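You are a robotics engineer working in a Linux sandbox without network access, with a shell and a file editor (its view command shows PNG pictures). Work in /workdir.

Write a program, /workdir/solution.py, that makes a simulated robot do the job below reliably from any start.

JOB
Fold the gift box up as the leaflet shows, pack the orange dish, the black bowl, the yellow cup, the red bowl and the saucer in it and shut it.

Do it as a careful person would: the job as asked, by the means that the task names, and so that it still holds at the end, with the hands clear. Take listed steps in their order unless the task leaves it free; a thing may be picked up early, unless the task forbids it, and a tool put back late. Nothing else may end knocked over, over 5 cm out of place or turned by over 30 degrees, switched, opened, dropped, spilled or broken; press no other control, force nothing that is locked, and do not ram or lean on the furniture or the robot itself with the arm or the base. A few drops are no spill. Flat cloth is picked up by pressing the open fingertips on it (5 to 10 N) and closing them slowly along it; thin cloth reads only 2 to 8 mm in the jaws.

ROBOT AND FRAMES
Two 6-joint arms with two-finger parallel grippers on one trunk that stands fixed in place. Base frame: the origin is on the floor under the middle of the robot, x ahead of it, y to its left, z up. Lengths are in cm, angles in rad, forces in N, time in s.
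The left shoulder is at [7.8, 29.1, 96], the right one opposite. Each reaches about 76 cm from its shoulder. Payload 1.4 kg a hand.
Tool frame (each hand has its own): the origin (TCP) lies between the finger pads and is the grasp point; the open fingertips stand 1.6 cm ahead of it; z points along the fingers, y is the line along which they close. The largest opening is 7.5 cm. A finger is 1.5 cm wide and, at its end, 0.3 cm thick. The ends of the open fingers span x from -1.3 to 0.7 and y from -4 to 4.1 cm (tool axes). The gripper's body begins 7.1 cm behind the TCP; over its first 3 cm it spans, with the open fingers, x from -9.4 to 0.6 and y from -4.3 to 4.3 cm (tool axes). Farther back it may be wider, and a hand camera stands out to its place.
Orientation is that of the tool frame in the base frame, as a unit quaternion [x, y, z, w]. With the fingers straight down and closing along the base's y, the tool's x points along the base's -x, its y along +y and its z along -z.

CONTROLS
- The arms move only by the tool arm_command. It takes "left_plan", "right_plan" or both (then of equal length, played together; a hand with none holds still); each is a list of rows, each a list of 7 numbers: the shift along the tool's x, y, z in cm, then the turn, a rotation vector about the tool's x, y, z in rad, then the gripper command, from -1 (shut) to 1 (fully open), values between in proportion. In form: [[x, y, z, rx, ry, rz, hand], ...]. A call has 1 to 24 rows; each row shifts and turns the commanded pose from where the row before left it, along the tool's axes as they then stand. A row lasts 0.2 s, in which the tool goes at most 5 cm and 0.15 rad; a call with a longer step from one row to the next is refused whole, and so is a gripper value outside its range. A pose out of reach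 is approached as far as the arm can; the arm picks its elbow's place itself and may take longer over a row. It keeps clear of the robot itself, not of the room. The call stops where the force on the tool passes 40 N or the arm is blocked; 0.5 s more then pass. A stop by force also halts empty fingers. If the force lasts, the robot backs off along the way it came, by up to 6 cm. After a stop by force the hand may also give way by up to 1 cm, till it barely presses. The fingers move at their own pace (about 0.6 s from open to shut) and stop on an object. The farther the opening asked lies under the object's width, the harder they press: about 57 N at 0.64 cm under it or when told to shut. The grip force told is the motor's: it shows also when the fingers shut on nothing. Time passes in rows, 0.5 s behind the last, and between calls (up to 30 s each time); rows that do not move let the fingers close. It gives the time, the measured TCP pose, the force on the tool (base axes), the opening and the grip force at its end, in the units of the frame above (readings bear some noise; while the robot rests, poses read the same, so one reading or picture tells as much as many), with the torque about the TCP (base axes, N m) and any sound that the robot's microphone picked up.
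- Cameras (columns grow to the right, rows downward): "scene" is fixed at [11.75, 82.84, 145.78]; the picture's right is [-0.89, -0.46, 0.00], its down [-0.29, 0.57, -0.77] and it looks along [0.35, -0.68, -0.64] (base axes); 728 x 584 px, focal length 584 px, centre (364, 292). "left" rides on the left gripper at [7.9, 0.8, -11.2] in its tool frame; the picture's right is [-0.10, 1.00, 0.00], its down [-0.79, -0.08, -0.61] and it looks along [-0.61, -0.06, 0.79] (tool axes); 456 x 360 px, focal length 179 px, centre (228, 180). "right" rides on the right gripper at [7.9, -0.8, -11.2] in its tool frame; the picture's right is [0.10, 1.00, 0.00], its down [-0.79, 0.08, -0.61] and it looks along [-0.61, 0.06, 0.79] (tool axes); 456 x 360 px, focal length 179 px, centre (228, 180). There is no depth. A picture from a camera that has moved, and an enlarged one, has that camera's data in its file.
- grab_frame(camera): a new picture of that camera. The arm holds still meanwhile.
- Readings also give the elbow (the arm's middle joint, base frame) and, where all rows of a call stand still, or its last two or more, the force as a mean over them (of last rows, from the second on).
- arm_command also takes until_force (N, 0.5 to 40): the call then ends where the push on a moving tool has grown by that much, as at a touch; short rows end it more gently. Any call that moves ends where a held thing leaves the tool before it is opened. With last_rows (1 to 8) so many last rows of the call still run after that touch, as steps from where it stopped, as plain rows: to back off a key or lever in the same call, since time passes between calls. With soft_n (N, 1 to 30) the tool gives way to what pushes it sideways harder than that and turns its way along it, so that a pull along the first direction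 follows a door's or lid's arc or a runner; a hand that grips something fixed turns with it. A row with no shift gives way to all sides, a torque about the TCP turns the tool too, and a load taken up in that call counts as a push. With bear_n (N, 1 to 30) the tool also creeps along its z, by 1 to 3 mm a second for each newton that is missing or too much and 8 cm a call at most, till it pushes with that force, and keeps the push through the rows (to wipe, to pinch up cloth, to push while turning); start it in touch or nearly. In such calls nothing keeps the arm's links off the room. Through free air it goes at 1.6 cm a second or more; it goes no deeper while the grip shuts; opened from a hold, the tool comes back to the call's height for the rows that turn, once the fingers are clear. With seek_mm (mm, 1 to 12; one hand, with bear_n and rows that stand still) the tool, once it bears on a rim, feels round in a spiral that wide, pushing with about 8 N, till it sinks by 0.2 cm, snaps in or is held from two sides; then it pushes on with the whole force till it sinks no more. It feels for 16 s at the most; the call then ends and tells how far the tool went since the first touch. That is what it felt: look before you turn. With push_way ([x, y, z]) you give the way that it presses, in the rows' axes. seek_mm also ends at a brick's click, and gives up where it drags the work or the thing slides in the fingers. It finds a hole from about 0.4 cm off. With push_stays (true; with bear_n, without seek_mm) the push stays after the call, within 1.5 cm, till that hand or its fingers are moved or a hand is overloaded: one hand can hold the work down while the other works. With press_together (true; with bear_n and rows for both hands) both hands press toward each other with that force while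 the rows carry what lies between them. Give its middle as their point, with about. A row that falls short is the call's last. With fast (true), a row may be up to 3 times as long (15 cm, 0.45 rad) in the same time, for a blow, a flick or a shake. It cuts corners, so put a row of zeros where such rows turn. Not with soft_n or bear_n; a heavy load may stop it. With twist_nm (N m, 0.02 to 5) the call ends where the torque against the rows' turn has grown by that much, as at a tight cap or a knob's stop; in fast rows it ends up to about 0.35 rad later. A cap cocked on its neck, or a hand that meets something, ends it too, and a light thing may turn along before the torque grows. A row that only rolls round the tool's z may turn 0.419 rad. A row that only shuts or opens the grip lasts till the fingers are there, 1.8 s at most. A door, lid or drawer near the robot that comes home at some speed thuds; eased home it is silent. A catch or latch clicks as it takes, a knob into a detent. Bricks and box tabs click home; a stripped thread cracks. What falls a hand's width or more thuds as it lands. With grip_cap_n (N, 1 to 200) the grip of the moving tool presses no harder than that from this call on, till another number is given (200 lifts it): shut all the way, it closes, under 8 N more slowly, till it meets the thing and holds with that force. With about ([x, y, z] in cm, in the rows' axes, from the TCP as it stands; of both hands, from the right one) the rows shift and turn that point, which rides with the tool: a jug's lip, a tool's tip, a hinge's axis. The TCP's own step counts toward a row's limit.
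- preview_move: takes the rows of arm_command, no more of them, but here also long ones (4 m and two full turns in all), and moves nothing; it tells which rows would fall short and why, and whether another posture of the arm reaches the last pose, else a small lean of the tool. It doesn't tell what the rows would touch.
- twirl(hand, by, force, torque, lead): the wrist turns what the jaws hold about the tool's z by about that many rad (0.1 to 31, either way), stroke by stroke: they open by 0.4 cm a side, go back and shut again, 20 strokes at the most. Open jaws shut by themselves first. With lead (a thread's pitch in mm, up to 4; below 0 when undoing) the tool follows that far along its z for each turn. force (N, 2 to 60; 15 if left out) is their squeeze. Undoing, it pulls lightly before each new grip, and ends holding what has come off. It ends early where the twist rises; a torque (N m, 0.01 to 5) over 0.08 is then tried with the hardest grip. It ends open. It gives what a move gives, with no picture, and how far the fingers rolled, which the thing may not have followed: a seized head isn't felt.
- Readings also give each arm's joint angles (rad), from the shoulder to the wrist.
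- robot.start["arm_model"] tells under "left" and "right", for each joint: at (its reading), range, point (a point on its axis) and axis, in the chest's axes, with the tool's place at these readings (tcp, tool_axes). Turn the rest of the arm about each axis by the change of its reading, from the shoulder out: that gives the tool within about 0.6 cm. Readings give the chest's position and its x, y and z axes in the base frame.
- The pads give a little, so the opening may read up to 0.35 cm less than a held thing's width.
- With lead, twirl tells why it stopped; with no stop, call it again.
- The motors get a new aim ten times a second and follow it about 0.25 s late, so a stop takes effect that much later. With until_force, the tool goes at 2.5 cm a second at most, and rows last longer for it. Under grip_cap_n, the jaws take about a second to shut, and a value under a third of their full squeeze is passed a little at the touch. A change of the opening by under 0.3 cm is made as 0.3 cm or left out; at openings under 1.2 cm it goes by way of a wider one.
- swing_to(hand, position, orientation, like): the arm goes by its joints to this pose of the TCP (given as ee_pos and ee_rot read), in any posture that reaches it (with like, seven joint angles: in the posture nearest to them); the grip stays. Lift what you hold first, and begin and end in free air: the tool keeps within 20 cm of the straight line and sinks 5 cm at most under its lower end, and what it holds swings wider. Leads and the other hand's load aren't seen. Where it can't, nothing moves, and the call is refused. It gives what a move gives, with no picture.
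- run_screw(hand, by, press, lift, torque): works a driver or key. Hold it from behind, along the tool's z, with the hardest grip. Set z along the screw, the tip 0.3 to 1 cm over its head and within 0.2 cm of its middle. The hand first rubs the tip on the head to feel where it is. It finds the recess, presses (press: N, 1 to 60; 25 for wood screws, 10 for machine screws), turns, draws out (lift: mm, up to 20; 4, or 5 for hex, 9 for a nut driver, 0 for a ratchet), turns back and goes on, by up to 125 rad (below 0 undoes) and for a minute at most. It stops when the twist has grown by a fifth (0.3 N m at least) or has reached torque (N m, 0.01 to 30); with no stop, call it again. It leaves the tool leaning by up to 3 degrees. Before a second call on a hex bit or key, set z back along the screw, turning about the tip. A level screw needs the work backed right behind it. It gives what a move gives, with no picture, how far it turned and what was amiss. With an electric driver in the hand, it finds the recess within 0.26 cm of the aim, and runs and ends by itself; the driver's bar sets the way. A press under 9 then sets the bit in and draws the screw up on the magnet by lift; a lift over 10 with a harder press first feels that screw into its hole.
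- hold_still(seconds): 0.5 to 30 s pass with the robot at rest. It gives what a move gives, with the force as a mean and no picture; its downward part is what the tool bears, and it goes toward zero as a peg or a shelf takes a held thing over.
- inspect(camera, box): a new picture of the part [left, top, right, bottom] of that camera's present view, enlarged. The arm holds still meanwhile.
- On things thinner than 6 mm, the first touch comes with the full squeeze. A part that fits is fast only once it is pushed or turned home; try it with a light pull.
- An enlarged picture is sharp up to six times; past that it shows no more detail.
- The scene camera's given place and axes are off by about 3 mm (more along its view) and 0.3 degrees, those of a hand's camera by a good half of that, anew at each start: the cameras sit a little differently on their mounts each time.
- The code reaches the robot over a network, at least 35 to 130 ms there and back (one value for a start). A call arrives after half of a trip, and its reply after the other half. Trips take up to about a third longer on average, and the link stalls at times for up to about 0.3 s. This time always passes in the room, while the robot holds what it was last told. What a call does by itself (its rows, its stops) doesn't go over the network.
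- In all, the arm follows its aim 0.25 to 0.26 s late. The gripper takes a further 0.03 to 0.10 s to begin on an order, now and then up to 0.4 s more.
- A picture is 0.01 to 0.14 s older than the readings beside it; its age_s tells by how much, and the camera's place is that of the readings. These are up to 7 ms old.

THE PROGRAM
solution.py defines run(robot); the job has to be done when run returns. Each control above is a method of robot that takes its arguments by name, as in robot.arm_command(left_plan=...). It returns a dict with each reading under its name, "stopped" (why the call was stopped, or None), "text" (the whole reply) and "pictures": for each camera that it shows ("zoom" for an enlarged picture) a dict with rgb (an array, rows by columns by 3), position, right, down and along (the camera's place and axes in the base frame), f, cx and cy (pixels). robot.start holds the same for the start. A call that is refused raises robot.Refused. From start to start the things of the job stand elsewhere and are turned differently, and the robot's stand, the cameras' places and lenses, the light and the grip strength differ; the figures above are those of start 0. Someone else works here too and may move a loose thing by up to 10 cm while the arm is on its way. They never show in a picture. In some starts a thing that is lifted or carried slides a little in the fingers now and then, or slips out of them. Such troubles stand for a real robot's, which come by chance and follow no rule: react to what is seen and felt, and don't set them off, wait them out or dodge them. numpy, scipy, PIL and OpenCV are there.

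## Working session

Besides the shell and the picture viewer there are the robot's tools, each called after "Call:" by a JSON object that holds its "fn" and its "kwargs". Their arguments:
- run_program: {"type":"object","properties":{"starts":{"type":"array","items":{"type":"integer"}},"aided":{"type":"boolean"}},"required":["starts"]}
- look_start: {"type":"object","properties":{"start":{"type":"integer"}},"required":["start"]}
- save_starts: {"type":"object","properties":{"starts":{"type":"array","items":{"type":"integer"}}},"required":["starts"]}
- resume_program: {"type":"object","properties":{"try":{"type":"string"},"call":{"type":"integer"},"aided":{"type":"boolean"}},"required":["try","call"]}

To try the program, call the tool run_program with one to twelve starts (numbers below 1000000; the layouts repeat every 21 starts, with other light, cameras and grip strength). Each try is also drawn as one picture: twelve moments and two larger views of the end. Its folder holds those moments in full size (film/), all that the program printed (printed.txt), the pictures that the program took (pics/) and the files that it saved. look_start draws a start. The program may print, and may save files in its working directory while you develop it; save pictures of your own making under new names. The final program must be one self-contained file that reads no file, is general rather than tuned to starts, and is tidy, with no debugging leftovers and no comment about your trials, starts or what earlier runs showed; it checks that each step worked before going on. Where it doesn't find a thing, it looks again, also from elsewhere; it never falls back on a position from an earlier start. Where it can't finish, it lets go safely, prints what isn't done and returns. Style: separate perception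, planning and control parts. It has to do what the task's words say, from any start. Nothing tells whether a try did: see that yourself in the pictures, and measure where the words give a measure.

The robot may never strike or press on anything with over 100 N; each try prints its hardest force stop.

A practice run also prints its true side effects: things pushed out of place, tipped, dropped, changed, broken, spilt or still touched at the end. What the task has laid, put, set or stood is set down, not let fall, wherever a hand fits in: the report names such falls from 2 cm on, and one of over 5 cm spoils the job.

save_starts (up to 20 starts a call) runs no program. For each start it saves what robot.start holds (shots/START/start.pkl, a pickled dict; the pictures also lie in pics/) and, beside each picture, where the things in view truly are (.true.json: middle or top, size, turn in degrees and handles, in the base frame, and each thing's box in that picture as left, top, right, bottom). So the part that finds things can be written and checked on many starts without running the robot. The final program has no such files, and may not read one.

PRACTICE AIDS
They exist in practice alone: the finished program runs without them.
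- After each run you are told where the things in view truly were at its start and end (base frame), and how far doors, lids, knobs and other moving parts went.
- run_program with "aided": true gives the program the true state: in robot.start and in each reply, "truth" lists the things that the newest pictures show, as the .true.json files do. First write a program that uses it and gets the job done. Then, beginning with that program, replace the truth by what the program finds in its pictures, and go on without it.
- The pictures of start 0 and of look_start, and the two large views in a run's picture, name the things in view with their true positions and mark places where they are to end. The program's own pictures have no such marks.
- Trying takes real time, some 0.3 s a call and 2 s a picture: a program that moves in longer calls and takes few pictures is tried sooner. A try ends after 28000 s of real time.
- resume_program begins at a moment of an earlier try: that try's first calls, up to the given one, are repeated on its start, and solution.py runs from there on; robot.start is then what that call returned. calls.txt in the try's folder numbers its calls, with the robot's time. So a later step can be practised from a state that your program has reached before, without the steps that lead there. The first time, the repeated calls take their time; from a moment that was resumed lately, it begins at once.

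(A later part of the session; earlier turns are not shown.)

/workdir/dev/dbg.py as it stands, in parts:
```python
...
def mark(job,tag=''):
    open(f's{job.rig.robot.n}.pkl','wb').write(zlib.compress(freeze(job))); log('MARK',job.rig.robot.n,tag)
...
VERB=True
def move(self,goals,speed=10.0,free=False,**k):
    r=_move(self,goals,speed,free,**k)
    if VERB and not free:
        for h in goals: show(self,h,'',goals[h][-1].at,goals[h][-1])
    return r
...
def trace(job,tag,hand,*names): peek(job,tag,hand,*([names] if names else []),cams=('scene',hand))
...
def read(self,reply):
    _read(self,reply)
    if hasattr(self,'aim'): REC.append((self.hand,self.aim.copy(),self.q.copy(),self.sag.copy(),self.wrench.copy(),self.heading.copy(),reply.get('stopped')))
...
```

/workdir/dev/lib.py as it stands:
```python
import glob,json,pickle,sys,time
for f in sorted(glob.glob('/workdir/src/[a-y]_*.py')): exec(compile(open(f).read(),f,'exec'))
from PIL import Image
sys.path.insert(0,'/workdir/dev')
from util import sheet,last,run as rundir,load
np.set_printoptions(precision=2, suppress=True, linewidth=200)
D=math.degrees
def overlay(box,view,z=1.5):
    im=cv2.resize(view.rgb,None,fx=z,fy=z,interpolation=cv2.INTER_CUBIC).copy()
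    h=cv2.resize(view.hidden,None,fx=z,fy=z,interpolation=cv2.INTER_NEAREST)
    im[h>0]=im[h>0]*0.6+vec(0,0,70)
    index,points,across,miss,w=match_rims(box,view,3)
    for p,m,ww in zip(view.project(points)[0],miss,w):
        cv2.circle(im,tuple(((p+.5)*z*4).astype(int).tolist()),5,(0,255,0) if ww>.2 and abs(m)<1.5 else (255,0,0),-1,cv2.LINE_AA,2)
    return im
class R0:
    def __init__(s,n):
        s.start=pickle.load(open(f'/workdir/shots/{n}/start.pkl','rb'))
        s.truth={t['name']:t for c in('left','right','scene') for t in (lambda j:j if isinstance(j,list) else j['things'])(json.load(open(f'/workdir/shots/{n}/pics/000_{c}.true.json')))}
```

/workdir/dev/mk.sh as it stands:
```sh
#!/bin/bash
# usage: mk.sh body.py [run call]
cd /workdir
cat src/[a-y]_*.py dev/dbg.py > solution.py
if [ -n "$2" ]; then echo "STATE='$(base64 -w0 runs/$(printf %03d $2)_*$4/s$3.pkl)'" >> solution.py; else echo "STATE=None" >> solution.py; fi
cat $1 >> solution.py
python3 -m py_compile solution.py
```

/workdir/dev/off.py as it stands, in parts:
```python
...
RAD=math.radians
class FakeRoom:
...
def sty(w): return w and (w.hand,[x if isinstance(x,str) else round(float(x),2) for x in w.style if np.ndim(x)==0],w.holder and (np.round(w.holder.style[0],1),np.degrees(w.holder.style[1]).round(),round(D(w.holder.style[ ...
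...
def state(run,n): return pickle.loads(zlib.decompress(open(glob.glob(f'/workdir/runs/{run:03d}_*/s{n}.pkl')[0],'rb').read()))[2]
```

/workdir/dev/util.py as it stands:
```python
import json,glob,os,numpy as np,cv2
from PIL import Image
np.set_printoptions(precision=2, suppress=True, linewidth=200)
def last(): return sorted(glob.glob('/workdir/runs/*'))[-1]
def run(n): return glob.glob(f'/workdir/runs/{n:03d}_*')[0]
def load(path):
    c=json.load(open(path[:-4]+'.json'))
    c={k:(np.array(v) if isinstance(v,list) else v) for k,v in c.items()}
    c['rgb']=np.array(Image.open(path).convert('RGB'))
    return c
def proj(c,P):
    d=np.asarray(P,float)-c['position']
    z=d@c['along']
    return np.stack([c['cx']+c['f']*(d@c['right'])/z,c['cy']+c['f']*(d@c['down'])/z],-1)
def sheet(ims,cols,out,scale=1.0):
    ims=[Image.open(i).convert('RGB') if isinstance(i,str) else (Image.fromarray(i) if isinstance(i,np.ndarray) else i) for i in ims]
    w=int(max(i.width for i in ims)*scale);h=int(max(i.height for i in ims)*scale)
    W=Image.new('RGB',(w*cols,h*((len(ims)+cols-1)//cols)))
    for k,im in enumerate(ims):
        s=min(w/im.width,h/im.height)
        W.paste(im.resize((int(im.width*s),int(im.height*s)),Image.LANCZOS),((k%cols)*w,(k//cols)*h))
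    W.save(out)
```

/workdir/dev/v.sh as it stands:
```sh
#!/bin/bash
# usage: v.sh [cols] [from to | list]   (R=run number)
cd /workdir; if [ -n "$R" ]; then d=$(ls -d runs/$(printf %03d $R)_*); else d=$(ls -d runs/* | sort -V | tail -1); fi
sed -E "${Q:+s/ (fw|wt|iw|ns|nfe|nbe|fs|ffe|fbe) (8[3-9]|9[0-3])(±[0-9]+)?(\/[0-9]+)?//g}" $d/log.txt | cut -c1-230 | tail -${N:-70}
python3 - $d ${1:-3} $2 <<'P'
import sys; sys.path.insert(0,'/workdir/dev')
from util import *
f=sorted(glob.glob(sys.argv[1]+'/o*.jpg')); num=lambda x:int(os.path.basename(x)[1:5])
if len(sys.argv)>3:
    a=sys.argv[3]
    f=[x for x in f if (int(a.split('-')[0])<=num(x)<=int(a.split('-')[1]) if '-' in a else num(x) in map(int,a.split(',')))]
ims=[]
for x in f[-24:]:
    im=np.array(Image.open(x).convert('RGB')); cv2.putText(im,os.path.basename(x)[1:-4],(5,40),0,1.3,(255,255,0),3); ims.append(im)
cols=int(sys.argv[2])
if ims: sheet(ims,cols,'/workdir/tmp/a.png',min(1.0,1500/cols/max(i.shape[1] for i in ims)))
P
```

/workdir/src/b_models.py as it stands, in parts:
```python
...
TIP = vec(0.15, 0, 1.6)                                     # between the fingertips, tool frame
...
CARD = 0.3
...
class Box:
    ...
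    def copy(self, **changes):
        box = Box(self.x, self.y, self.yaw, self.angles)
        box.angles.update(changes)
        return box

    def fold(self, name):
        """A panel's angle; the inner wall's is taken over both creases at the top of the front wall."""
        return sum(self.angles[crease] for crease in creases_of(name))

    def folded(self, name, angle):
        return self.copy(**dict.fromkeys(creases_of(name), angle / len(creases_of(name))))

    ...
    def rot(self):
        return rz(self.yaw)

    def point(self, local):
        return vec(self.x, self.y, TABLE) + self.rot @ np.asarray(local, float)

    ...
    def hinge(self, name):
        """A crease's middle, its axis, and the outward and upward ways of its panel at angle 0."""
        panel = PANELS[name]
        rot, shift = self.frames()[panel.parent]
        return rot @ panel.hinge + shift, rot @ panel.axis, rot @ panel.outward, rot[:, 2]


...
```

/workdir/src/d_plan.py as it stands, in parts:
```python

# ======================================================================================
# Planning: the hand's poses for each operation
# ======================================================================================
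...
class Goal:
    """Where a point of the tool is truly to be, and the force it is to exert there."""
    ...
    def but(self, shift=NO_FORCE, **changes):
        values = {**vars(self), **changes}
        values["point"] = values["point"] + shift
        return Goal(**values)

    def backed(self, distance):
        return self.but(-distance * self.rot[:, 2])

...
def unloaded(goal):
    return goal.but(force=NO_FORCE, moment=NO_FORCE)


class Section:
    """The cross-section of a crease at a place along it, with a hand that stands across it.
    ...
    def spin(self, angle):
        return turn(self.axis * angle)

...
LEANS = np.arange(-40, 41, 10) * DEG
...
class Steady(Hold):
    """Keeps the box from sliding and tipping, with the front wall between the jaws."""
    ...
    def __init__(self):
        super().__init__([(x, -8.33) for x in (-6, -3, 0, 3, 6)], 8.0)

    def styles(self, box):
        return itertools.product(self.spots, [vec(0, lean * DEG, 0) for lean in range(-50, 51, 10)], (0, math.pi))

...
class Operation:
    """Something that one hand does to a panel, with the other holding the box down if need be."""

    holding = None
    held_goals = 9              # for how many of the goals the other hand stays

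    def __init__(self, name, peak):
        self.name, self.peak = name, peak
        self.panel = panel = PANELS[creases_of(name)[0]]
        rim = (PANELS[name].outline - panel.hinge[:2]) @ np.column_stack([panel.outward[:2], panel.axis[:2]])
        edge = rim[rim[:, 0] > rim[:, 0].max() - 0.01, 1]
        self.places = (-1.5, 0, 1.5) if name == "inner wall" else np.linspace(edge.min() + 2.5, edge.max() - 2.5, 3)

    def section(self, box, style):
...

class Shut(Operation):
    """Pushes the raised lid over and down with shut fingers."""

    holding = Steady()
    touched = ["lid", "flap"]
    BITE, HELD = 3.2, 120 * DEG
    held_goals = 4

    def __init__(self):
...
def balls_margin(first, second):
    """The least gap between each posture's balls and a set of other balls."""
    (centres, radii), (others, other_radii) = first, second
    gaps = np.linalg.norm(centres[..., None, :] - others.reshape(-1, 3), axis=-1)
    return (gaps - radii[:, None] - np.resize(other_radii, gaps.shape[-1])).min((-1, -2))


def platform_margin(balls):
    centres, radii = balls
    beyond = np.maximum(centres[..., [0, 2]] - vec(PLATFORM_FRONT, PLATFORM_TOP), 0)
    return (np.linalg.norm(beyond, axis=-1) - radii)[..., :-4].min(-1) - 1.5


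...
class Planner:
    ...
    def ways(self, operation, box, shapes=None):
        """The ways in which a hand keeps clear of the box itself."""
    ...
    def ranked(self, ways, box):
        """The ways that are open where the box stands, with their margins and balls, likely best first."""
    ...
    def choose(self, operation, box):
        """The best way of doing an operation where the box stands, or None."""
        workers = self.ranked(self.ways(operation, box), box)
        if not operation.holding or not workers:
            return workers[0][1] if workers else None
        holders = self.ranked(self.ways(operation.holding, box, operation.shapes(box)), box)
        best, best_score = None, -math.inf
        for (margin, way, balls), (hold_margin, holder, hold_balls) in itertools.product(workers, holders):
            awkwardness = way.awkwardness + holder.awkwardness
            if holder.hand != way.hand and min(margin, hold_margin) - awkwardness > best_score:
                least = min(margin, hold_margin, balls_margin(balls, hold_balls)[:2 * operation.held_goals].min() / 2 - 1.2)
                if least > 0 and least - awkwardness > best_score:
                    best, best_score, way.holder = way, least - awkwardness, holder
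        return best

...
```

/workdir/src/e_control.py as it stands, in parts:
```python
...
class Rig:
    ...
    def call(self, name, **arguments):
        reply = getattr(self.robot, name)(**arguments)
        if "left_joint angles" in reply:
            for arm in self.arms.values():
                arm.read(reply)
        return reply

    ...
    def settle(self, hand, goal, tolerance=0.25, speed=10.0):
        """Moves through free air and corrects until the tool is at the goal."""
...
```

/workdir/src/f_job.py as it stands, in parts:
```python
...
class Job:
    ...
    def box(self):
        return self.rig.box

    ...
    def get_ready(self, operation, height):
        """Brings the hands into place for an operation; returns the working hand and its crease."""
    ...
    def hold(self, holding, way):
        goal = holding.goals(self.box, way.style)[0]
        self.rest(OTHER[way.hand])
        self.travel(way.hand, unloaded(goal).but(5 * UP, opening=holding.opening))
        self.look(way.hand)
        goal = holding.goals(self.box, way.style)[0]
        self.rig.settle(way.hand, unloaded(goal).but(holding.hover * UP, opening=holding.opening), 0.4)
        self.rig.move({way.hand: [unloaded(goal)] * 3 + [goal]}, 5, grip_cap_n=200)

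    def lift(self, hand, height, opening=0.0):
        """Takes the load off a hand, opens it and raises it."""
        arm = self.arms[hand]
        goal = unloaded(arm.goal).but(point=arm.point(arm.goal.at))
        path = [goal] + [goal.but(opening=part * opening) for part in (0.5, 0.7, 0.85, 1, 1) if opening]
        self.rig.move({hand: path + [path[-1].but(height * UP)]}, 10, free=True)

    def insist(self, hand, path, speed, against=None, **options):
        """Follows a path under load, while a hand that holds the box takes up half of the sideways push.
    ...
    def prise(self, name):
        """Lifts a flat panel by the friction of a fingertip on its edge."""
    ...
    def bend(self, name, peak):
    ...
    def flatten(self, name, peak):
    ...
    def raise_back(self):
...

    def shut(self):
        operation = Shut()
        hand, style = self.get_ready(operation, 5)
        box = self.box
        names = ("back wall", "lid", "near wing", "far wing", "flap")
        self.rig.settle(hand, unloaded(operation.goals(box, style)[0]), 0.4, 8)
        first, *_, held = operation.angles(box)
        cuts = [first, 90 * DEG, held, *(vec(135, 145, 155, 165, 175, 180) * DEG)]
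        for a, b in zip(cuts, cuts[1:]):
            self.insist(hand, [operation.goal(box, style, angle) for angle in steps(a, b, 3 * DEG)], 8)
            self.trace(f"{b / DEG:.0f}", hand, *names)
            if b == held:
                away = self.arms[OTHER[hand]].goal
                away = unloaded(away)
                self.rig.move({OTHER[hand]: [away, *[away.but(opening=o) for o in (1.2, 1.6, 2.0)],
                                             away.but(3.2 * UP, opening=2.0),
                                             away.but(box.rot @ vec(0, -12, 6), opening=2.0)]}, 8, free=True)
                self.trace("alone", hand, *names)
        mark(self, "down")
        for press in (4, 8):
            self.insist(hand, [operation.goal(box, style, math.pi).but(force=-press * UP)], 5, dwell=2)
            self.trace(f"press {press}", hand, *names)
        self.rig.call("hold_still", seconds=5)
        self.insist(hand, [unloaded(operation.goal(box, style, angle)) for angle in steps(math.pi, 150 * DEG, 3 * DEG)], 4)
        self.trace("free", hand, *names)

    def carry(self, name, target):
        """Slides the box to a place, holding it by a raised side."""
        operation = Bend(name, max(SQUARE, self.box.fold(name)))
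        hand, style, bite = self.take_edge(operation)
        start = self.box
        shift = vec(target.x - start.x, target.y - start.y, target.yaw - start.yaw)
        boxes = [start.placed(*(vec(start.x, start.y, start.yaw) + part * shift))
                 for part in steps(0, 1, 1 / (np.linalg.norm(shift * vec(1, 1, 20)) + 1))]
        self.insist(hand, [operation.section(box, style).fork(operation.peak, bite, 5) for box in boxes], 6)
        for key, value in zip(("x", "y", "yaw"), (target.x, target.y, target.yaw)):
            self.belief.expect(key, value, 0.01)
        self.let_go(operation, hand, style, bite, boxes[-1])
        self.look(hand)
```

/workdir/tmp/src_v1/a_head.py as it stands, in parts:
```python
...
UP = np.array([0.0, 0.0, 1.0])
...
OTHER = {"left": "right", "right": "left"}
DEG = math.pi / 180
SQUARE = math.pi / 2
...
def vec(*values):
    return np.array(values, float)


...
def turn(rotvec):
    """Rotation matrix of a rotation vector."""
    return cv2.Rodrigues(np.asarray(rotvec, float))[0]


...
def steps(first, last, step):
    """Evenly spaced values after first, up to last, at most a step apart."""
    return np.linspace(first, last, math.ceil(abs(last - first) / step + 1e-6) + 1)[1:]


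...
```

Call:
{"fn": "resume_program", "kwargs": {"try": "052_start10", "call": 500, "aided": true}}

```text
start 10: the program ran to its end; ended at 979 s after 115 calls; force stops 0; side effects: market lid is still touched; picture: runs/055_start10/film.png
truly, at the start (base frame, cm): gift box middle [40.1, -16.2, 74.1], turned 5.0 degrees; orange dish middle [41.8, -42.2, 74.9], turned -41.0 degrees; gift box inside top [40.1, -16.0, 74.3], turned 5.0 degrees; black bowl middle [30.1, -39.9, 75.0], turned -173.0 degrees; yellow cup middle [54.6, -53.0, 75.1], turned 9.0 degrees; red bowl middle [59.4, 13.5, 75.0], turned -95.0 degrees; saucer middle [48.7, 35.3, 74.8], turned -85.0 degrees; gift box lid flap middle [37.4, 15.9, 74.1], turned to 0.0 degrees (shut 90.0, open 0.0); gift box left front ear middle [30.4, -28.3, 74.1], turned to -0.0 degrees (shut 90.0, open 0.0); gift box left lid wing middle [28.6, 5.2, 74.1], turned to 0.0 degrees (shut 90.0, open 0.0); gift box lid middle [38.3, 5.7, 74.1], turned to 0.0 degrees (shut 90.0, open 0.0); gift box inner wall middle [41.5, -33.1, 74.1], turned to -0.0 degrees (shut 90.0, open 0.0); gift box right lid wing middle [47.9, 6.8, 74.1], turned to 0.0 degrees (shut 90.0, open 0.0); gift box wall top middle [41.3, -30.3, 74.1], turned to -0.0 degrees (shut 90.0, open 0.0); gift box front wall middle [41.0, -27.4, 74.1], turned to -0.0 degrees (shut 90.0, open 0.0)
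truly, at the end (base frame, cm): gift box middle [39.8, -15.9, 74.1], turned -9.0 degrees; orange dish middle [41.8, -42.2, 74.9], turned -41.0 degrees; gift box inside top [39.8, -15.7, 74.3], turned -9.0 degrees; black bowl middle [30.1, -39.9, 75.0], turned -173.0 degrees; yellow cup middle [54.6, -53.0, 75.1], turned 9.0 degrees; red bowl middle [59.4, 13.5, 75.0], turned -95.0 degrees; saucer middle [48.7, 35.3, 74.8], turned -85.0 degrees; gift box lid middle [40.1, -13.9, 83.0], turned to 68.0 degrees (shut 90.0, open 0.0); gift box lid flap middle [38.9, -21.7, 84.8], turned to 98.9 degrees (shut 90.0, open 0.0); gift box left lid wing middle [32.3, -13.9, 81.4], turned to 88.7 degrees (shut 90.0, open 0.0); gift box wall top middle [38.5, -24.1, 79.3], turned to 86.4 degrees (shut 90.0, open 0.0); gift box front wall middle [38.5, -24.4, 76.7], turned to 89.5 degrees (shut 90.0, open 0.0); gift box inner wall middle [38.6, -23.7, 76.8], turned to 92.7 degrees (shut 90.0, open 0.0); gift box left side middle [31.8, -14.6, 76.7], turned to 90.6 degrees (shut 90.0, open 0.0); gift box right side middle [47.9, -17.1, 76.7], turned to 89.5 degrees (shut 90.0, open 0.0); gift box back wall middle [41.2, -7.0, 76.7], turned to 84.2 degrees (shut 90.0, open 0.0)
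truly, parts that move: gift box lid flap turns from 90 (shut) to 0 (open) degrees: 0 at the start, 0 to 166.6 on the way, 98.9 at the end; gift box left front ear turns from 90 (shut) to 0 (open) degrees: -0 at the start, -0 to 89.8 on the way, 89.6 at the end; gift box left lid wing turns from 90 (shut) to 0 (open) degrees: 0 at the start, 0 to 151.8 on the way, 88.7 at the end; gift box lid turns from 90 (shut) to 0 (open) degrees: 0 at the start, -1.5 to 92.1 on the way, 68 at the end; gift box inner wall turns from 90 (shut) to 0 (open) degrees: -0 at the start, -0 to 92.7 on the way, 92.7 at the end; gift box right lid wing turns from 90 (shut) to 0 (open) degrees: 0 at the start, 0 to 153.8 on the way, 90.8 at the end; gift box wall top turns from 90 (shut) to 0 (open) degrees: -0 at the start, -0 to 90.2 on the way, 86.4 at the end; gift box front wall turns from 90 (shut) to 0 (open) degrees: -0 at the start, -0 to 90.5 on the way, 89.5 at the end
```

```bash
cd /workdir && Q=1 dev/v.sh 4 | tail -50
```

```text
 choose Flatten far wing ('right', [0.4, 1.0, 0.17, 0.49], None) 0.5s
502 t840 look sh0.89/75/3 box 39.5,-15.1,-3/39.6,-15.1,-3 flap 92/92 nw 88/89 Fw 83/83
  508 t845 landed Fw 83 [39.6, -15.1, 74.2] -3.0 0 S0 o6.68 [ 3.  21.7  0.4] [ 3.1 21.6  0.6] [ -0.  -0. -16.]
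  511 t848 closed Fw 117 [39.6, -15.1, 74.2] -3.0 0 S0 o4.22 [ 2.9 21.8  0.5] [ 3.1 21.6  0.6] [ -2.  -0. -16.]
  514 t850 closed Fw 136 [39.6, -15.1, 74.2] -3.0 0 S0 o3.25 [ 3.  21.9  0.6] [ 3.1 21.6  0.6] [ -3.  -0. -17.]
  517 t852 closed Fw 154 [39.6, -15.1, 74.2] -3.0 0 S0 o2.28 [ 3.1 21.8  0.5] [ 3.1 21.6  0.6] [ -3.  -0. -17.]
  521 t861 free Fw 91 [39.5, -15.2, 74.2] -3.0 0 S0 o6.58 [ 1.9 20.1  5.9] [ 1.5 20.7  6.2] [-2. -0.  4.]
522 t861 look sh0.94/75/4 box 39.5,-14.9,-3/39.5,-15.2,-3 flap 92/92 nw 88/89 Fw 87/91
 choose Flatten flap ('left', [0.0, -1.0, -0.35, 0.49], None) 0.5s
525 t871 look sh0.88/106/2 box 39.5,-14.9,-3/39.5,-15.2,-3 flap 91/92 nw 88/89 Fw 87/91
  530 t875 landed flap 92 [39.5, -15.2, 74.2] -3.0 0 S0 o6.17 [-0.1 25.4  0.4] [-0.  25.4  0.7] [ -0.   0. -18.]
  533 t878 closed flap 129 [39.5, -15.0, 74.2] -3.0 0 S0 o3.33 [-0.1 25.5  0.4] [-0.  25.4  0.7] [ -0.  -2. -16.]
  536 t879 closed flap 150 [39.5, -15.0, 74.2] -3.0 0 S0 o2.31 [-0.1 25.7  0.4] [-0.  25.4  0.7] [ -0.  -3. -15.]
  539 t881 closed flap 167 [39.5, -15.0, 74.2] -3.0 0 S0 o1.22 [-0.2 25.7  0.5] [-0.  25.4  0.7] [ -0.  -3. -18.]
  543 t890 free flap 99 [39.5, -15.0, 74.2] -3.0 0 S0 o6.12 [-1.6 24.1  6. ] [-1.7 23.6  6.1] [-2. -1.  4.]
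544 t890 look sh0.91/123/1 box 39.5,-14.8,-3/39.5,-15.0,-3 flap 95/99 nw 88/89 Fw 87/91
MARK 544 flat
 choose Lift back wall ('left', ['near wing', 0.0, 1.0, 0.52, 0.6], (array([-3. , -8.3]), array([0., 0., 0.]), 180)) 0.6s
547 t899 look sh0.91/116/7 box 39.6,-14.9,-3/39.5,-15.0,-3 flap 95 nw 88 Fw 87
551 t906 look sh0.82/147/12 box 39.4,-14.9,-3/39.4,-15.0,-3 flap 95/99 nw 88/89 Fw 87
  557 t912 gripped lid 0 nw 88 [39.5, -15.0, 74.1] -3.0 0 S11 o0.27 [-7.6 21.8  2.7] [-7.8 22.   2.4] [0. 1. 1.]
  560 t916 lifted lid 5 nw 88 [39.4, -15.0, 74.3] -2.0 1 S12 o0.27 [-7.9 14.8 12.1] [-7.8 14.4 12.1] [-0. -2.  5.]
  564 t924 free lid -1 nw 88 [39.4, -15.0, 74.1] -2.0 0 S0 o2.45 [-7.9 22.2 12.7] [-7.9 22.5 12.3] [0. 0. 0.]
565 t924 look sh0.92/174/3 box 39.5,-15.1,-2/39.4,-15.0,-2 bw 14 lid 3/-1 flap 96/99 nw 88/88 Fw 87
MARK 566 back
 choose Shut lid ('left', [0.0, -1.0, 0.0, -0.79], (array([-6. , -8.3]), array([0., 0., 0.]), 180)) 1.0s
569 t935 look sh0.90/115/2 box 39.5,-15.0,-2/39.5,-15.0,-3 bw 15/16 lid 3 flap 96 nw 88/88 Fw 87
573 t941 look sh0.72/118/4 box 39.4,-15.0,-2/39.3,-15.2,-2 bw 14 lid 3/-2 flap 96/99 nw 88/88 Fw 87/91
   CHEAT ['lid'] True
  578 t950 90 bw 78 lid 10 nw 88 Fw 91 flap 99 [39.3, -15.2, 74.2] -2.0 0 S43 o0.00 [-0.7 10.4 17.7] [-0.  10.5 18.1] [0. 1. 2.]
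  581 t953 120 bw 90 lid 30 nw 88 Fw 91 flap 99 [39.3, -15.2, 74.2] -2.0 0 S43 o0.00 [-0.8  2.4 15.8] [ 0.   2.4 16.7] [0. 1. 2.]
MARK 581 held
  584 t956 rolled bw 90 lid 30 nw 88 Fw 91 flap 99 [39.3, -15.1, 74.3] -4.0 1 S0 o2.92 [-6.4 -8.7  3.5] [-5.9 -8.8  3.6] [ 1. -1.  2.]
  587 t958 135 bw 90 lid 45 nw 88 Fw 91 flap 99 [39.5, -15.2, 74.2] -5.0 0 S43 o0.00 [-0.6 -0.  13.7] [-0.  -0.4 14.7] [0. 0. 1.]
  590 t959 145 bw 90 lid 56 nw 89 Fw 91 flap 99 [39.7, -15.4, 74.1] -7.0 0 S43 o0.00 [-0.5 -1.6 12. ] [ 0.  -1.9 13. ] [ 0. -1. -0.]
  593 t961 155 bw 90 lid 64 nw 89 Fw 91 flap 101 [40.0, -15.6, 74.1] -9.0 0 S43 o0.00 [-0.4 -2.6 10.6] [-0.  -3.1 11. ] [ 0. -1. -0.]
  596 t963 alone bw 90 lid 64 nw 89 Fw 91 flap 99 [39.9, -15.6, 74.1] -9.0 0 S0 o2.92 [ -6.1 -14.2   9.8] [ -5.9 -14.8   9.6] [ 0. -2.  2.]
  599 t965 165 bw 90 lid 77 nw 89 flap 99 [39.8, -15.7, 74.1] -9.0 0 S43 o0.00 [-0.6 -3.5  8. ] [ 0.  -3.9  8.9] [0. 0. 0.]
  602 t966 175 bw 90 lid 88 nw 89 flap 99 [39.8, -15.7, 74.1] -9.0 0 S43 o0.00 [-0.6 -3.8  5.7] [-0.  -4.4  6.7] [ 1. -1. -1.]
  605 t967 180 bw 90 lid 92 nw 89 flap 99 [39.8, -15.7, 74.1] -9.0 0 S43 o0.00 [-0.5 -4.   5. ] [ 0.  -4.4  5.5] [ 1. -1. -1.]
MARK 605 down
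  608 t968 press 4 bw 90 lid 92 nw 89 flap 99 [39.8, -15.7, 74.1] -9.0 0 S43 o0.00 [-0.4 -4.   5. ] [ 0.  -4.4  5.5] [ 0. -0. -3.]
  611 t970 press 8 bw 90 lid 92 nw 89 flap 99 [39.8, -15.7, 74.1] -9.0 0 S43 o0.00 [-0.4 -4.2  5.1] [ 0.  -4.4  5.5] [ 0. -0. -8.]
  615 t978 free bw 84 lid 68 nw 89 flap 99 [39.8, -15.9, 74.1] -9.0 0 S43 o0.00 [-0.4 -2.6 11.4] [-0.  -2.5 12. ] [0. 1. 0.]
```

```bash
cd /workdir && for r in 048 049 050; do echo == $r; grep -E "MARK|look" runs/${r}_*/log.txt | sed -E "s/ (fw|wt|iw|ns|nfe|nbe|fs|ffe|fbe) (8[3-9]|9[0-3])(±[0-9]+)?(\/[0-9]+)?//g" | cut -c1-120 | grep -B1 MARK; done; cat tmp/e24.py
```

```text
== 048
261 t438 look sh0.96/109/1 box 38.4,-17.0,6/38.5,-17.2,6 fbe -12/-12
MARK 261 carried
--
274 t472 look sh0.95/119/9 box 38.9,-17.1,6/39.3,-17.2,7
MARK 275 ear
== 049
285 t492 look sh0.90/127/1 box 40.5,-17.0,-1/40.7,-17.3,-1 ns 96/92 fbe 82/85
MARK 285 carried
--
309 t550 look sh0.95/123/1 box 40.9,-17.7,0/41.0,-17.5,0 nw 63/64
MARK 309 near wing bent
--
329 t574 look sh0.88/113/13 box 41.7,-17.6,-2/41.7,-17.6,-2 nw 65/64
MARK 329 near wing flat
--
352 t624 look sh0.94/139/3 box 40.5,-17.1,-1/40.3,-17.2,-2 nw 63/63 fw 64/64
MARK 352 far wing bent
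--
375 t655 look sh0.96/70/16 box 40.2,-16.7,-2/40.4,-17.0,-2 nw 63/63 fw 65±2/64
MARK 375 far wing flat
--
394 t706 look sh0.95/137/2 box 39.8,-15.9,-2/39.8,-16.3,-2 flap 64/65 nw 63/63 fw 65/64
MARK 394 flap bent
--
414 t728 look sh0.91/117/20 box 39.5,-15.5,-3/39.7,-15.6,-3 flap 66/65 nw 63/63 fw 64/64
MARK 414 flap flat
== 050
436 t754 look sh0.86/120/9 box 39.8,-15.4,-3/39.7,-15.6,-3 flap 66/65 nw 68/70 fw 64/64
MARK 436 near wing flat
--
457 t779 look sh0.88/136/2 box 39.6,-15.4,-3/39.7,-15.4,-3 flap 65/65 nw 67/70 fw 80/83
MARK 457 far wing flat
--
477 t805 look sh0.94/108/3 box 39.5,-15.0,-3/39.6,-15.2,-3 flap 88/92 nw 67/70 fw 80/83
MARK 477 flap flat
CHEAT=True; VERB=False
def main(job):
    for n,p in(('near wing',152),('far wing',152),('flap',165)):
        job.flatten(n,RAD(p)); mark(job,n+' flat')
```

```bash
cd /workdir && python3 - <<'P'
s=open('src/d_plan.py').read()
s=s.replace("    held_goals = 9              # for how many of the goals the other hand stays\n","")
a=s.index('class Shut(Operation):'); b=s.index('# ======================================================================================\n# Planning: reach')
s=s[:a]+'''class Shoehorn(Steady):
    """Holds the front wall, then leans away from the lid, so that the inner finger guides the flap in."""

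    touched = Steady.touched + ["flap"]
    LEAN = 45 * DEG

    def styles(self, box):
        return itertools.product([(x, -8.33) for x in (-3.5, 0, 3.5)], [vec(0, lean, 0) for lean in LEANS[2:-2]], (0, math.pi))

    def leaning(self, box, style, lean, slack=0.0):
        """The outer fingertip stays on the wall's face, and the inner finger lies on its top."""
        upright = super().goals(box, style)[0].rot
        opening = 0.98 * math.cos(lean) + 1.9 * math.sin(lean) + slack
        outer = vec(0, -np.sign(upright[:, 1] @ box.rot[:, 1]), 0)
        return Goal(box.point((style[0][0], -8.82, 3.45)), turn(box.rot[:, 0] * lean) @ upright,
                    TIP + outer * opening / 2, opening)

    def goals(self, box, style):
        leaning = self.leaning(box, style, self.LEAN)
        return 4 * super().goals(box, style) + 3 * [leaning] + [leaning.backed(4)]


class Shut(Operation):
    """Pushes the raised lid over and down with shut fingers."""

    holding = Shoehorn()
    touched = ["lid", "flap"]
    UPRIGHT = 118 * DEG         # up to here the lid would tip the box if that weren't held fast

    def __init__(self):
        super().__init__("lid", math.pi)

    def styles(self, box):
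        return itertools.product((-3, 0, 3), (1, -1), LEANS[1:-1], vec(-33, -45) * DEG)

    def support(self, box, style):
        return [box.point((0, 0, 0))]

    def shape(self, box, angle):
        rest = box.fold("back wall") + box.fold("lid")
        back = min(SQUARE, box.fold("back wall") + 0.85 * (angle - rest))
        return box.copy(**{"back wall": back, "lid": angle - back})

    def angles(self, box):
        return [box.fold("back wall") + box.fold("lid"), 60 * DEG, 95 * DEG, self.UPRIGHT, *vec(135, 155, 172, 180) * DEG]

    def shapes(self, box):
        return [self.shape(box, angle) for angle in self.angles(box)]

    def goal(self, box, style, angle):
        """The fingers' side against the lid's end at first, their tips on its face later."""
        wall = Section(box, "back wall", *style)
        corner = self.shape(box, angle).hinge("flap")[0] + style[0] * wall.axis
        finger = wall.spin(max(angle, SQUARE + wall.roll))
        bite = np.interp(angle / DEG, (120, 150), (3.2, 5.5))
        return Goal(corner - finger @ (bite * wall.out + (CARD + wall.corner) * UP), wall.spin(wall.roll) @ wall.upright,
                    TIP, 0.0, 1.5 * wall.spin(angle)[:, 2])

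    def goals(self, box, style):
        first, *others = [self.goal(box, style, angle) for angle in self.angles(box)]
        return [first.but(-0.8 * first.force / 1.5)] + others

    def ready(self, goal, distance):
        return unloaded(goal).backed(distance)


'''+s[b:]
s=s.replace("""balls_margin(balls, hold_balls)[:2 * operation.held_goals].min() / 2 - 1.2)""","""pair_margin(balls, hold_balls) / 2 - 1.2)""")
s=s.replace('''def platform_margin(balls):''','''def pair_margin(worker, holder):
    """The least gap between two arms as they go through their goals, each as it lies and as it is commanded."""
    first, second = (centres.reshape(len(centres) // 2, -1, 3) for centres, _ in (worker, holder))
    gaps = np.linalg.norm(first[:, :, None] - second[:, None], axis=-1)
    return (gaps - np.tile(worker[1], 2)[:, None] - np.tile(holder[1], 2)).min()


def platform_margin(balls):''')
s=s.replace("""[(x, -8.33) for x in (-6, -3, 0, 3, 6)], 8.0)""","""[(x, -8.33) for x in (-4, 0, 4)], 8.0)""")
s=s.replace("""[vec(0, lean * DEG, 0) for lean in range(-50, 51, 10)], (0, math.pi))""","""[vec(0, lean, 0) for lean in LEANS], (0, math.pi))""")
open('src/d_plan.py','w').write(s)
P
python3 - <<'P'
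exec(open('/workdir/dev/off.py').read())
j=state(55,566); b=j.box.folded('flap',RAD(56))
pl=Planner(FakeRoom(23)); op=Shut()
w=pl.ranked(pl.ways(op,b),b); print(len(w),[(round(m,1),sty(x)) for m,x,_ in w[:4]])
h=pl.ranked(pl.ways(op.holding,b,op.shapes(b)),b); print(len(h),[(round(m,1),x.hand,x.style[0][0],np.degrees(x.style[1]).round()[1],round(x.style[2])) for m,x,_ in h[:8]]); print('   ',sty(pl.choose(op,b)))
print(max(pair_margin(a[2],c[2]) for a in w for c in h))
P
```

```text
15 [(np.float64(0.9), ('left', [0.0, -1.0, 0.0, -0.79], None)), (np.float64(0.9), ('left', [-3.0, -1.0, 0.0, -0.79], None)), (np.float64(0.6), ('left', [3.0, -1.0, 0.0, -0.79], None)), (np.float64(0.4), ('left', [0.0, -1.0, 0.0, -0.58], None))]
12 [(np.float64(1.1), 'right', -3.5, np.float64(0.0), 3), (np.float64(1.1), 'right', 0, np.float64(0.0), 3), (np.float64(1.1), 'right', 3.5, np.float64(0.0), 3), (np.float64(1.1), 'right', -3.5, np.float64(-10.0), 3), (np.float64(1.1), 'right', 0, np.float64(-10.0), 3), (np.float64(1.1), 'right', 3.5, np.float64(-10.0), 3), (np.float64(1.0), 'right', 3.5, np.float64(-20.0), 3), (np.float64(0.9), 'right', 0, np.float64(10.0), 3)]
    ('left', [0.0, -1.0, 0.0, -0.79], (array([-3.5, -8.3]), array([0., 0., 0.]), 180))
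7.9052923650025475
```

```bash
cd /workdir && python3 - <<'P'
s=open('src/f_job.py').read()
a=s.index('    def shut(self):'); b=s.index('    def carry(self')
s=s[:a]+'''    def shut(self):
        operation = Shut()
        hand, style = self.get_ready(operation, 5)
        box, other, holding = self.box, OTHER[hand], operation.holding
        names = ("back wall", "lid", "near wing", "far wing", "flap")
        self.rig.settle(hand, unloaded(operation.goals(box, style)[0]), 0.4, 8)
        first = operation.angles(box)[0]
        self.insist(hand, [operation.goal(box, style, angle) for angle in steps(first, operation.UPRIGHT, 3 * DEG)], 8)
        self.trace("upright", hand, *names)
        mark(self, "upright")
        path = [holding.leaning(box, self.hold_style, lean, 0.35) for lean in (0, *steps(0, holding.LEAN, 7 * DEG))]
        leaning = holding.leaning(box, self.hold_style, holding.LEAN)
        self.insist(other, path + [leaning, leaning.but(force=-3 * UP)], 5)
        self.trace("leaning", other, *names)
        cuts = [operation.UPRIGHT, *(vec(135, 150, 158, 165, 172) * DEG)]
        for a, b in zip(cuts, cuts[1:]):
            self.insist(hand, [operation.goal(box, style, angle) for angle in steps(a, b, 3 * DEG)], 6)
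            self.trace(f"{b / DEG:.0f}", hand, *names)
        for press in (4, 7, 10):
            self.insist(hand, [operation.goal(box, style, cuts[-1]).but(force=-press * UP)], 5, dwell=1)
            self.trace(f"press {press}", hand, *names)
        mark(self, "guided")
        self.insist(hand, [operation.goal(box, style, cuts[-1]).but(force=-4 * UP)], 5)
        self.rig.move({other: [leaning, leaning.backed(2), leaning.backed(6)]}, 5)
        self.trace("alone", other, *names)
        for press in (4, 8):
            self.insist(hand, [operation.goal(box, style, math.pi).but(force=-press * UP)], 5, dwell=2)
            self.trace(f"press {press}", hand, *names)
        self.rig.call("hold_still", seconds=4)
        self.lift(hand, 6)
        for _ in range(3):
            self.trace("free", hand, *names)
            self.rig.call("hold_still", seconds=15)

'''+s[b:]
s=s.replace('''        goal = holding.goals(self.box, way.style)[0]
        self.rest(OTHER[way.hand])
''','''        goal = holding.goals(self.box, way.style)[0]
        self.hold_style = way.style
        self.rest(OTHER[way.hand])
''')
open('src/f_job.py','w').write(s)
P
cat > tmp/e27.py <<'P'
CHEAT=True; VERB=False
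def main(job):
    job.flatten('near wing',RAD(156)); job.flatten('far wing',RAD(156)); mark(job,'wings')
    job.prise('flap'); job.bend('flap',RAD(98)); mark(job,'flap')
    job.raise_back(); mark(job,'back')
    job.shut()
P
dev/mk.sh tmp/e27.py 49 375
```

```text
(no output)
```

Call:
{"fn": "resume_program", "kwargs": {"try": "049_start10", "call": 375, "aided": true}}

```text
start 10: the program ran to its end; ended at 915 s after 151 calls; force stops 0; side effects: none; picture: runs/056_start10/film.png
truly, at the start (base frame, cm): gift box middle [40.1, -16.2, 74.1], turned 5.0 degrees; orange dish middle [41.8, -42.2, 74.9], turned -41.0 degrees; gift box inside top [40.1, -16.0, 74.3], turned 5.0 degrees; black bowl middle [30.1, -39.9, 75.0], turned -173.0 degrees; yellow cup middle [54.6, -53.0, 75.1], turned 9.0 degrees; red bowl middle [59.4, 13.5, 75.0], turned -95.0 degrees; saucer middle [48.7, 35.3, 74.8], turned -85.0 degrees; gift box lid flap middle [37.4, 15.9, 74.1], turned to 0.0 degrees (shut 90.0, open 0.0); gift box left front ear middle [30.4, -28.3, 74.1], turned to -0.0 degrees (shut 90.0, open 0.0); gift box left lid wing middle [28.6, 5.2, 74.1], turned to 0.0 degrees (shut 90.0, open 0.0); gift box lid middle [38.3, 5.7, 74.1], turned to 0.0 degrees (shut 90.0, open 0.0); gift box inner wall middle [41.5, -33.1, 74.1], turned to -0.0 degrees (shut 90.0, open 0.0); gift box right lid wing middle [47.9, 6.8, 74.1], turned to 0.0 degrees (shut 90.0, open 0.0); gift box wall top middle [41.3, -30.3, 74.1], turned to -0.0 degrees (shut 90.0, open 0.0); gift box front wall middle [41.0, -27.4, 74.1], turned to -0.0 degrees (shut 90.0, open 0.0)
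truly, at the end (base frame, cm): gift box middle [37.8, -31.5, 74.1], turned -8.0 degrees; orange dish middle [41.6, -43.4, 74.9], turned -45.0 degrees; gift box inside top [37.9, -31.4, 74.3], turned -8.0 degrees; black bowl middle [29.6, -41.5, 75.0], turned -173.0 degrees; yellow cup middle [54.6, -53.0, 75.1], turned 9.0 degrees; saucer middle [48.7, 35.3, 74.8], turned -85.0 degrees; gift box left side middle [29.7, -30.4, 76.7], turned to 89.0 degrees (shut 90.0, open 0.0); gift box left back ear middle [33.7, -22.4, 76.8], turned to 86.8 degrees (shut 90.0, open 0.0); gift box lid flap middle [40.4, -12.8, 94.2], turned to 49.6 degrees (shut 90.0, open 0.0); gift box back wall middle [39.3, -21.1, 75.9], turned to 43.5 degrees (shut 90.0, open 0.0); gift box wall top middle [36.7, -39.8, 79.3], turned to 86.4 degrees (shut 90.0, open 0.0); gift box right back ear middle [44.3, -23.8, 76.7], turned to 86.0 degrees (shut 90.0, open 0.0); gift box inner wall middle [36.8, -39.4, 76.8], turned to 92.7 degrees (shut 90.0, open 0.0); gift box left front ear middle [31.5, -39.1, 76.8], turned to 89.6 degrees (shut 90.0, open 0.0); gift box right side middle [45.9, -32.6, 76.7], turned to 89.4 degrees (shut 90.0, open 0.0); gift box front wall middle [36.7, -40.1, 76.7], turned to 89.4 degrees (shut 90.0, open 0.0)
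truly, parts that move: gift box lid flap turns from 90 (shut) to 0 (open) degrees: 0 at the start, 0 to 96.7 on the way, 49.6 at the end; gift box left front ear turns from 90 (shut) to 0 (open) degrees: -0 at the start, -0 to 89.7 on the way, 89.6 at the end; gift box left lid wing turns from 90 (shut) to 0 (open) degrees: 0 at the start, 0 to 151 on the way, 76.8 at the end; gift box lid turns from 90 (shut) to 0 (open) degrees: 0 at the start, -1 to 40.8 on the way, 19.8 at the end; gift box inner wall turns from 90 (shut) to 0 (open) degrees: -0 at the start, -0 to 92.7 on the way, 92.7 at the end; gift box right lid wing turns from 90 (shut) to 0 (open) degrees: 0 at the start, 0 to 149.3 on the way, 86.9 at the end; gift box wall top turns from 90 (shut) to 0 (open) degrees: -0 at the start, -0 to 90.6 on the way, 86.4 at the end; gift box front wall turns from 90 (shut) to 0 (open) degrees: -0 at the start, -0 to 90.5 on the way, 89.4 at the end
```

```bash
cd /workdir && Q=1 dev/v.sh 4 | tail -60
```

```text
 choose Flatten near wing ('right', [3.25, -1.0, -0.52, 0.49], None) 0.8s
377 t659 look sh0.95/72/2 box 40.2,-16.8,-2/40.4,-17.0,-2 nw 63/63 Fw 64/64
  382 t664 landed nw 63 [40.4, -17.1, 74.2] -2.0 0 S0 o7.46 [-3.5 25.4  0.7] [-3.3 25.2  0.6] [  0.  -0. -18.]
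  385 t668 closed nw 113 [40.3, -17.1, 74.2] -2.0 0 S0 o4.11 [-3.7 25.1  0.7] [-3.3 25.2  0.7] [  3.   0. -18.]
  388 t670 closed nw 130 [40.3, -17.1, 74.2] -2.0 0 S0 o3.15 [-3.8 25.   0.7] [-3.3 25.2  0.7] [  3.   1. -20.]
  391 t672 closed nw 151 [40.3, -17.1, 74.2] -2.0 0 S0 o2.14 [-3.9 25.1  0.8] [-3.3 25.2  0.7] [  3.   0. -18.]
  395 t681 free nw 88 [40.3, -17.1, 74.2] -2.0 0 S0 o6.53 [-2.1 22.5  5.6] [-1.7 22.7  5.8] [ 0. -0.  1.]
396 t681 look sh0.96/77/2 box 40.1,-16.9,-3/40.3,-17.1,-2 nw 86/88 Fw 64/64
 choose Flatten far wing ('left', [-3.25, -1.0, 0.0, 0.49], None) 0.8s
399 t691 look sh0.97/113/3 box 40.2,-17.0,-2/40.3,-17.1,-2 nw 85/88 Fw 64/64
  405 t696 landed Fw 64 [40.3, -17.1, 74.2] -2.0 0 S0 o7.40 [ 3.6 24.8  0.3] [ 3.2 25.2  0.4] [ -0.   0. -20.]
  408 t700 closed Fw 112 [40.4, -17.1, 74.2] -2.0 0 S0 o4.15 [ 3.3 24.7  0.2] [ 3.2 25.2  0.5] [ -3.   1. -18.]
  411 t702 closed Fw 128 [40.3, -17.1, 74.2] -2.0 0 S0 o3.25 [ 3.4 24.7  0.2] [ 3.2 25.2  0.5] [ -3.   1. -17.]
  414 t704 closed Fw 149 [40.3, -17.1, 74.2] -2.0 0 S0 o2.23 [ 3.6 24.7  0.2] [ 3.2 25.2  0.5] [ -3.   1. -17.]
  418 t713 free Fw 87 [40.0, -17.0, 74.2] -2.0 0 S0 o6.58 [ 1.8 25.1  6.1] [ 1.5 25.2  6.2] [ 0.  0. -3.]
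419 t713 look sh0.95/121/2 box 39.8,-16.9,-2/40.0,-17.0,-2 nw 85/88 Fw 83/87
MARK 419 wings
 choose Prise flap ('left', [-3.55, -1.0, -0.17], None) 0.2s
422 t720 look sh0.89/137/8 box 39.9,-16.8,-2/40.0,-17.0,-2 nw 85/88 Fw 83/87
433 t743 look sh0.94/90/4 box 39.7,-16.3,-2/39.8,-16.6,-2 flap 14±2/15 nw 85/88 Fw 83/87
 choose Bend flap ('left', [-3.55, -1.0, 0.0], None) 0.2s
435 t746 look sh0.93/127/2 box 39.8,-16.3,-2/39.8,-16.6,-2 flap 14/15 nw 85/88 Fw 83/87
443 t764 look sh0.91/130/5 box 39.4,-16.9,-2/39.4,-17.3,-2 flap 50/49 nw 85/88 Fw 83/87
MARK 443 flap
 choose Lift back wall ('left', ['near wing', 2.0, 1.0, 0.52, 0.6], (array([-4. , -8.3]), array([0., 0., 0.]), 180)) 0.7s
446 t772 look sh0.90/121/8 box 39.5,-17.1,-2/39.4,-17.3,-2 flap 49 nw 85/88 Fw 83
450 t779 look sh0.93/163/13 box 39.4,-17.2,-2/39.2,-17.3,-2 flap 49/49 nw 85/88 Fw 83/87
  456 t785 gripped bw -0 lid 0 nw 85 [39.2, -17.3, 74.1] -2.0 0 S13 o0.26 [-7.9 23.9  2.2] [-7.9 24.   2.4] [ 0. -0. -1.]
  459 t788 lifted lid 5 nw 85 [39.2, -17.3, 74.3] -2.0 1 S13 o0.27 [-8.  15.9 13.7] [-7.9 15.4 13.8] [ 0. -2. -0.]
  463 t797 free lid -1 nw 85 [39.2, -17.3, 74.1] -2.0 0 S0 o2.35 [-8.7 24.  13. ] [-8.3 24.3 12.9] [ 1.  0. -0.]
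464 t797 look sh0.88/141/2 box 39.2,-17.1,-1/39.2,-17.3,-2 bw 18 flap 49/49 nw 85/85 Fw 83
MARK 465 back
 choose Shut lid ('left', [0.0, -1.0, 0.0, -0.79], (array([-3.5, -8.3]), array([0., 0., 0.]), 180)) 1.5s
468 t808 look sh0.91/125/1 box 39.2,-17.2,-2/39.2,-17.3,-2 bw 18/18 flap 49 nw 85/85 Fw 83
472 t814 look sh0.91/185/9 box 39.2,-17.2,-2/39.2,-17.1,-2 bw 17 flap 49/49 nw 85/85 Fw 83/87
   CHEAT ['far wing'] True
  478 t825 upright bw 90 lid 27 nw 85 Fw 87 flap 50 [39.2, -17.2, 74.2] -2.0 0 S0 o0.00 [-0.3  2.6 16.5] [-0.   2.8 16.9] [ 0. -0.  0.]
MARK 478 upright
  481 t828 leaning lid 27 nw 85 Fw 87 flap 50 [39.1, -17.4, 74.2] -3.0 0 S0 o2.07 [-3.5 -9.2  3. ] [-3.5 -8.8  3.5] [ 0.  1. -2.]
  484 t831 135 bw 90 lid 40 nw 85 Fw 87 flap 50 [39.3, -17.5, 74.2] -4.0 0 S1 o0.00 [-0.1  0.1 14.7] [-0.   0.4 13.9] [ 0. -1. -1.]
  487 t833 150 bw 91 lid 40 nw 82 Fw 87 flap 50 [39.5, -17.8, 74.7] -5.0 4 S0 o0.00 [ 0.1 -1.  15.1] [-0.  -0.6 10.9] [ 2. -6. -7.]
  490 t835 158 bw 91 lid 41 nw 79 Fw 87 flap 50 [39.6, -17.9, 75.1] -6.0 6 S0 o0.00 [ 0.2 -1.9 15.4] [-0.  -1.3  9.6] [  2.  -8. -10.]
  493 t837 165 bw 91 lid 41 nw 78 Fw 87 flap 50 [39.7, -18.1, 75.8] -7.0 11 S0 o0.00 [ 0.2 -3.3 16.1] [-0.  -1.7  8.3] [  3.  -9. -12.]
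  496 t840 172 bw 91 lid 41 nw 78 Fw 87 flap 50 [39.8, -18.3, 76.2] -7.0 14 S0 o0.00 [ 0.1 -4.2 16.5] [-0. -2.  7.] [  3.  -8. -13.]
  499 t843 press 4 bw 91 lid 41 nw 77 Fw 87 flap 50 [39.8, -18.3, 76.0] -7.0 13 S0 o0.00 [ 0.1 -4.1 16.4] [-0. -2.  7.] [  3.  -8. -16.]
  502 t846 press 7 bw 91 lid 41 nw 77 Fw 87 flap 50 [39.9, -18.4, 75.7] -7.0 10 S0 o0.00 [ 0.2 -3.6 16.2] [-0. -2.  7.] [  3. -10. -19.]
  505 t849 press 10 bw 91 lid 41 nw 77 Fw 87 flap 50 [39.9, -18.4, 75.1] -7.0 7 S0 o0.00 [ 0.2 -2.8 15.2] [-0. -2.  7.] [  3. -13. -23.]
MARK 505 guided
507 STOP stopped in row 7 (right hand): the held thing left the tool; the commanded 
  509 t854 alone bw 90 lid 35 nw 77 Fw 87 flap 50 [39.5, -22.4, 74.1] -5.0 0 S0 o2.01 [ -3.5 -11.    6.4] [ -3.5 -11.    6.4] [ 1. -1.  0.]
  512 t858 press 4 bw 66 lid 26 nw 77 Fw 87 flap 50 [37.9, -31.0, 74.1] -8.0 0 S0 o0.00 [ 0.6 -3.5 13.8] [-0.  -2.1  5.5] [  3. -10. -15.]
  515 t861 press 8 bw 61 lid 24 nw 77 Fw 87 flap 50 [37.9, -31.2, 74.1] -8.0 0 S0 o0.00 [ 0.3 -2.8 11. ] [-0.  -2.1  5.5] [  2.  -9. -16.]
  519 t868 free bw 44 lid 20 nw 77 flap 50 [37.8, -31.5, 74.1] -8.0 0 S0 o0.00 [ 0.7 -2.5 27.8] [ 0.2 -2.8 17. ] [ 3. -4. -5.]
  522 t884 free bw 44 flap 50 [37.8, -31.5, 74.1] -8.0 0 S0 o0.00 [ 0.8 -2.4 28.1] [ 0.2 -2.8 17. ] [ 3. -5. -6.]
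  525 t899 free bw 44 flap 50 [37.8, -31.5, 74.1] -8.0 0 S0 o0.00 [ 0.8 -2.4 28.3] [ 0.2 -2.8 17. ] [ 3. -5. -6.]
```

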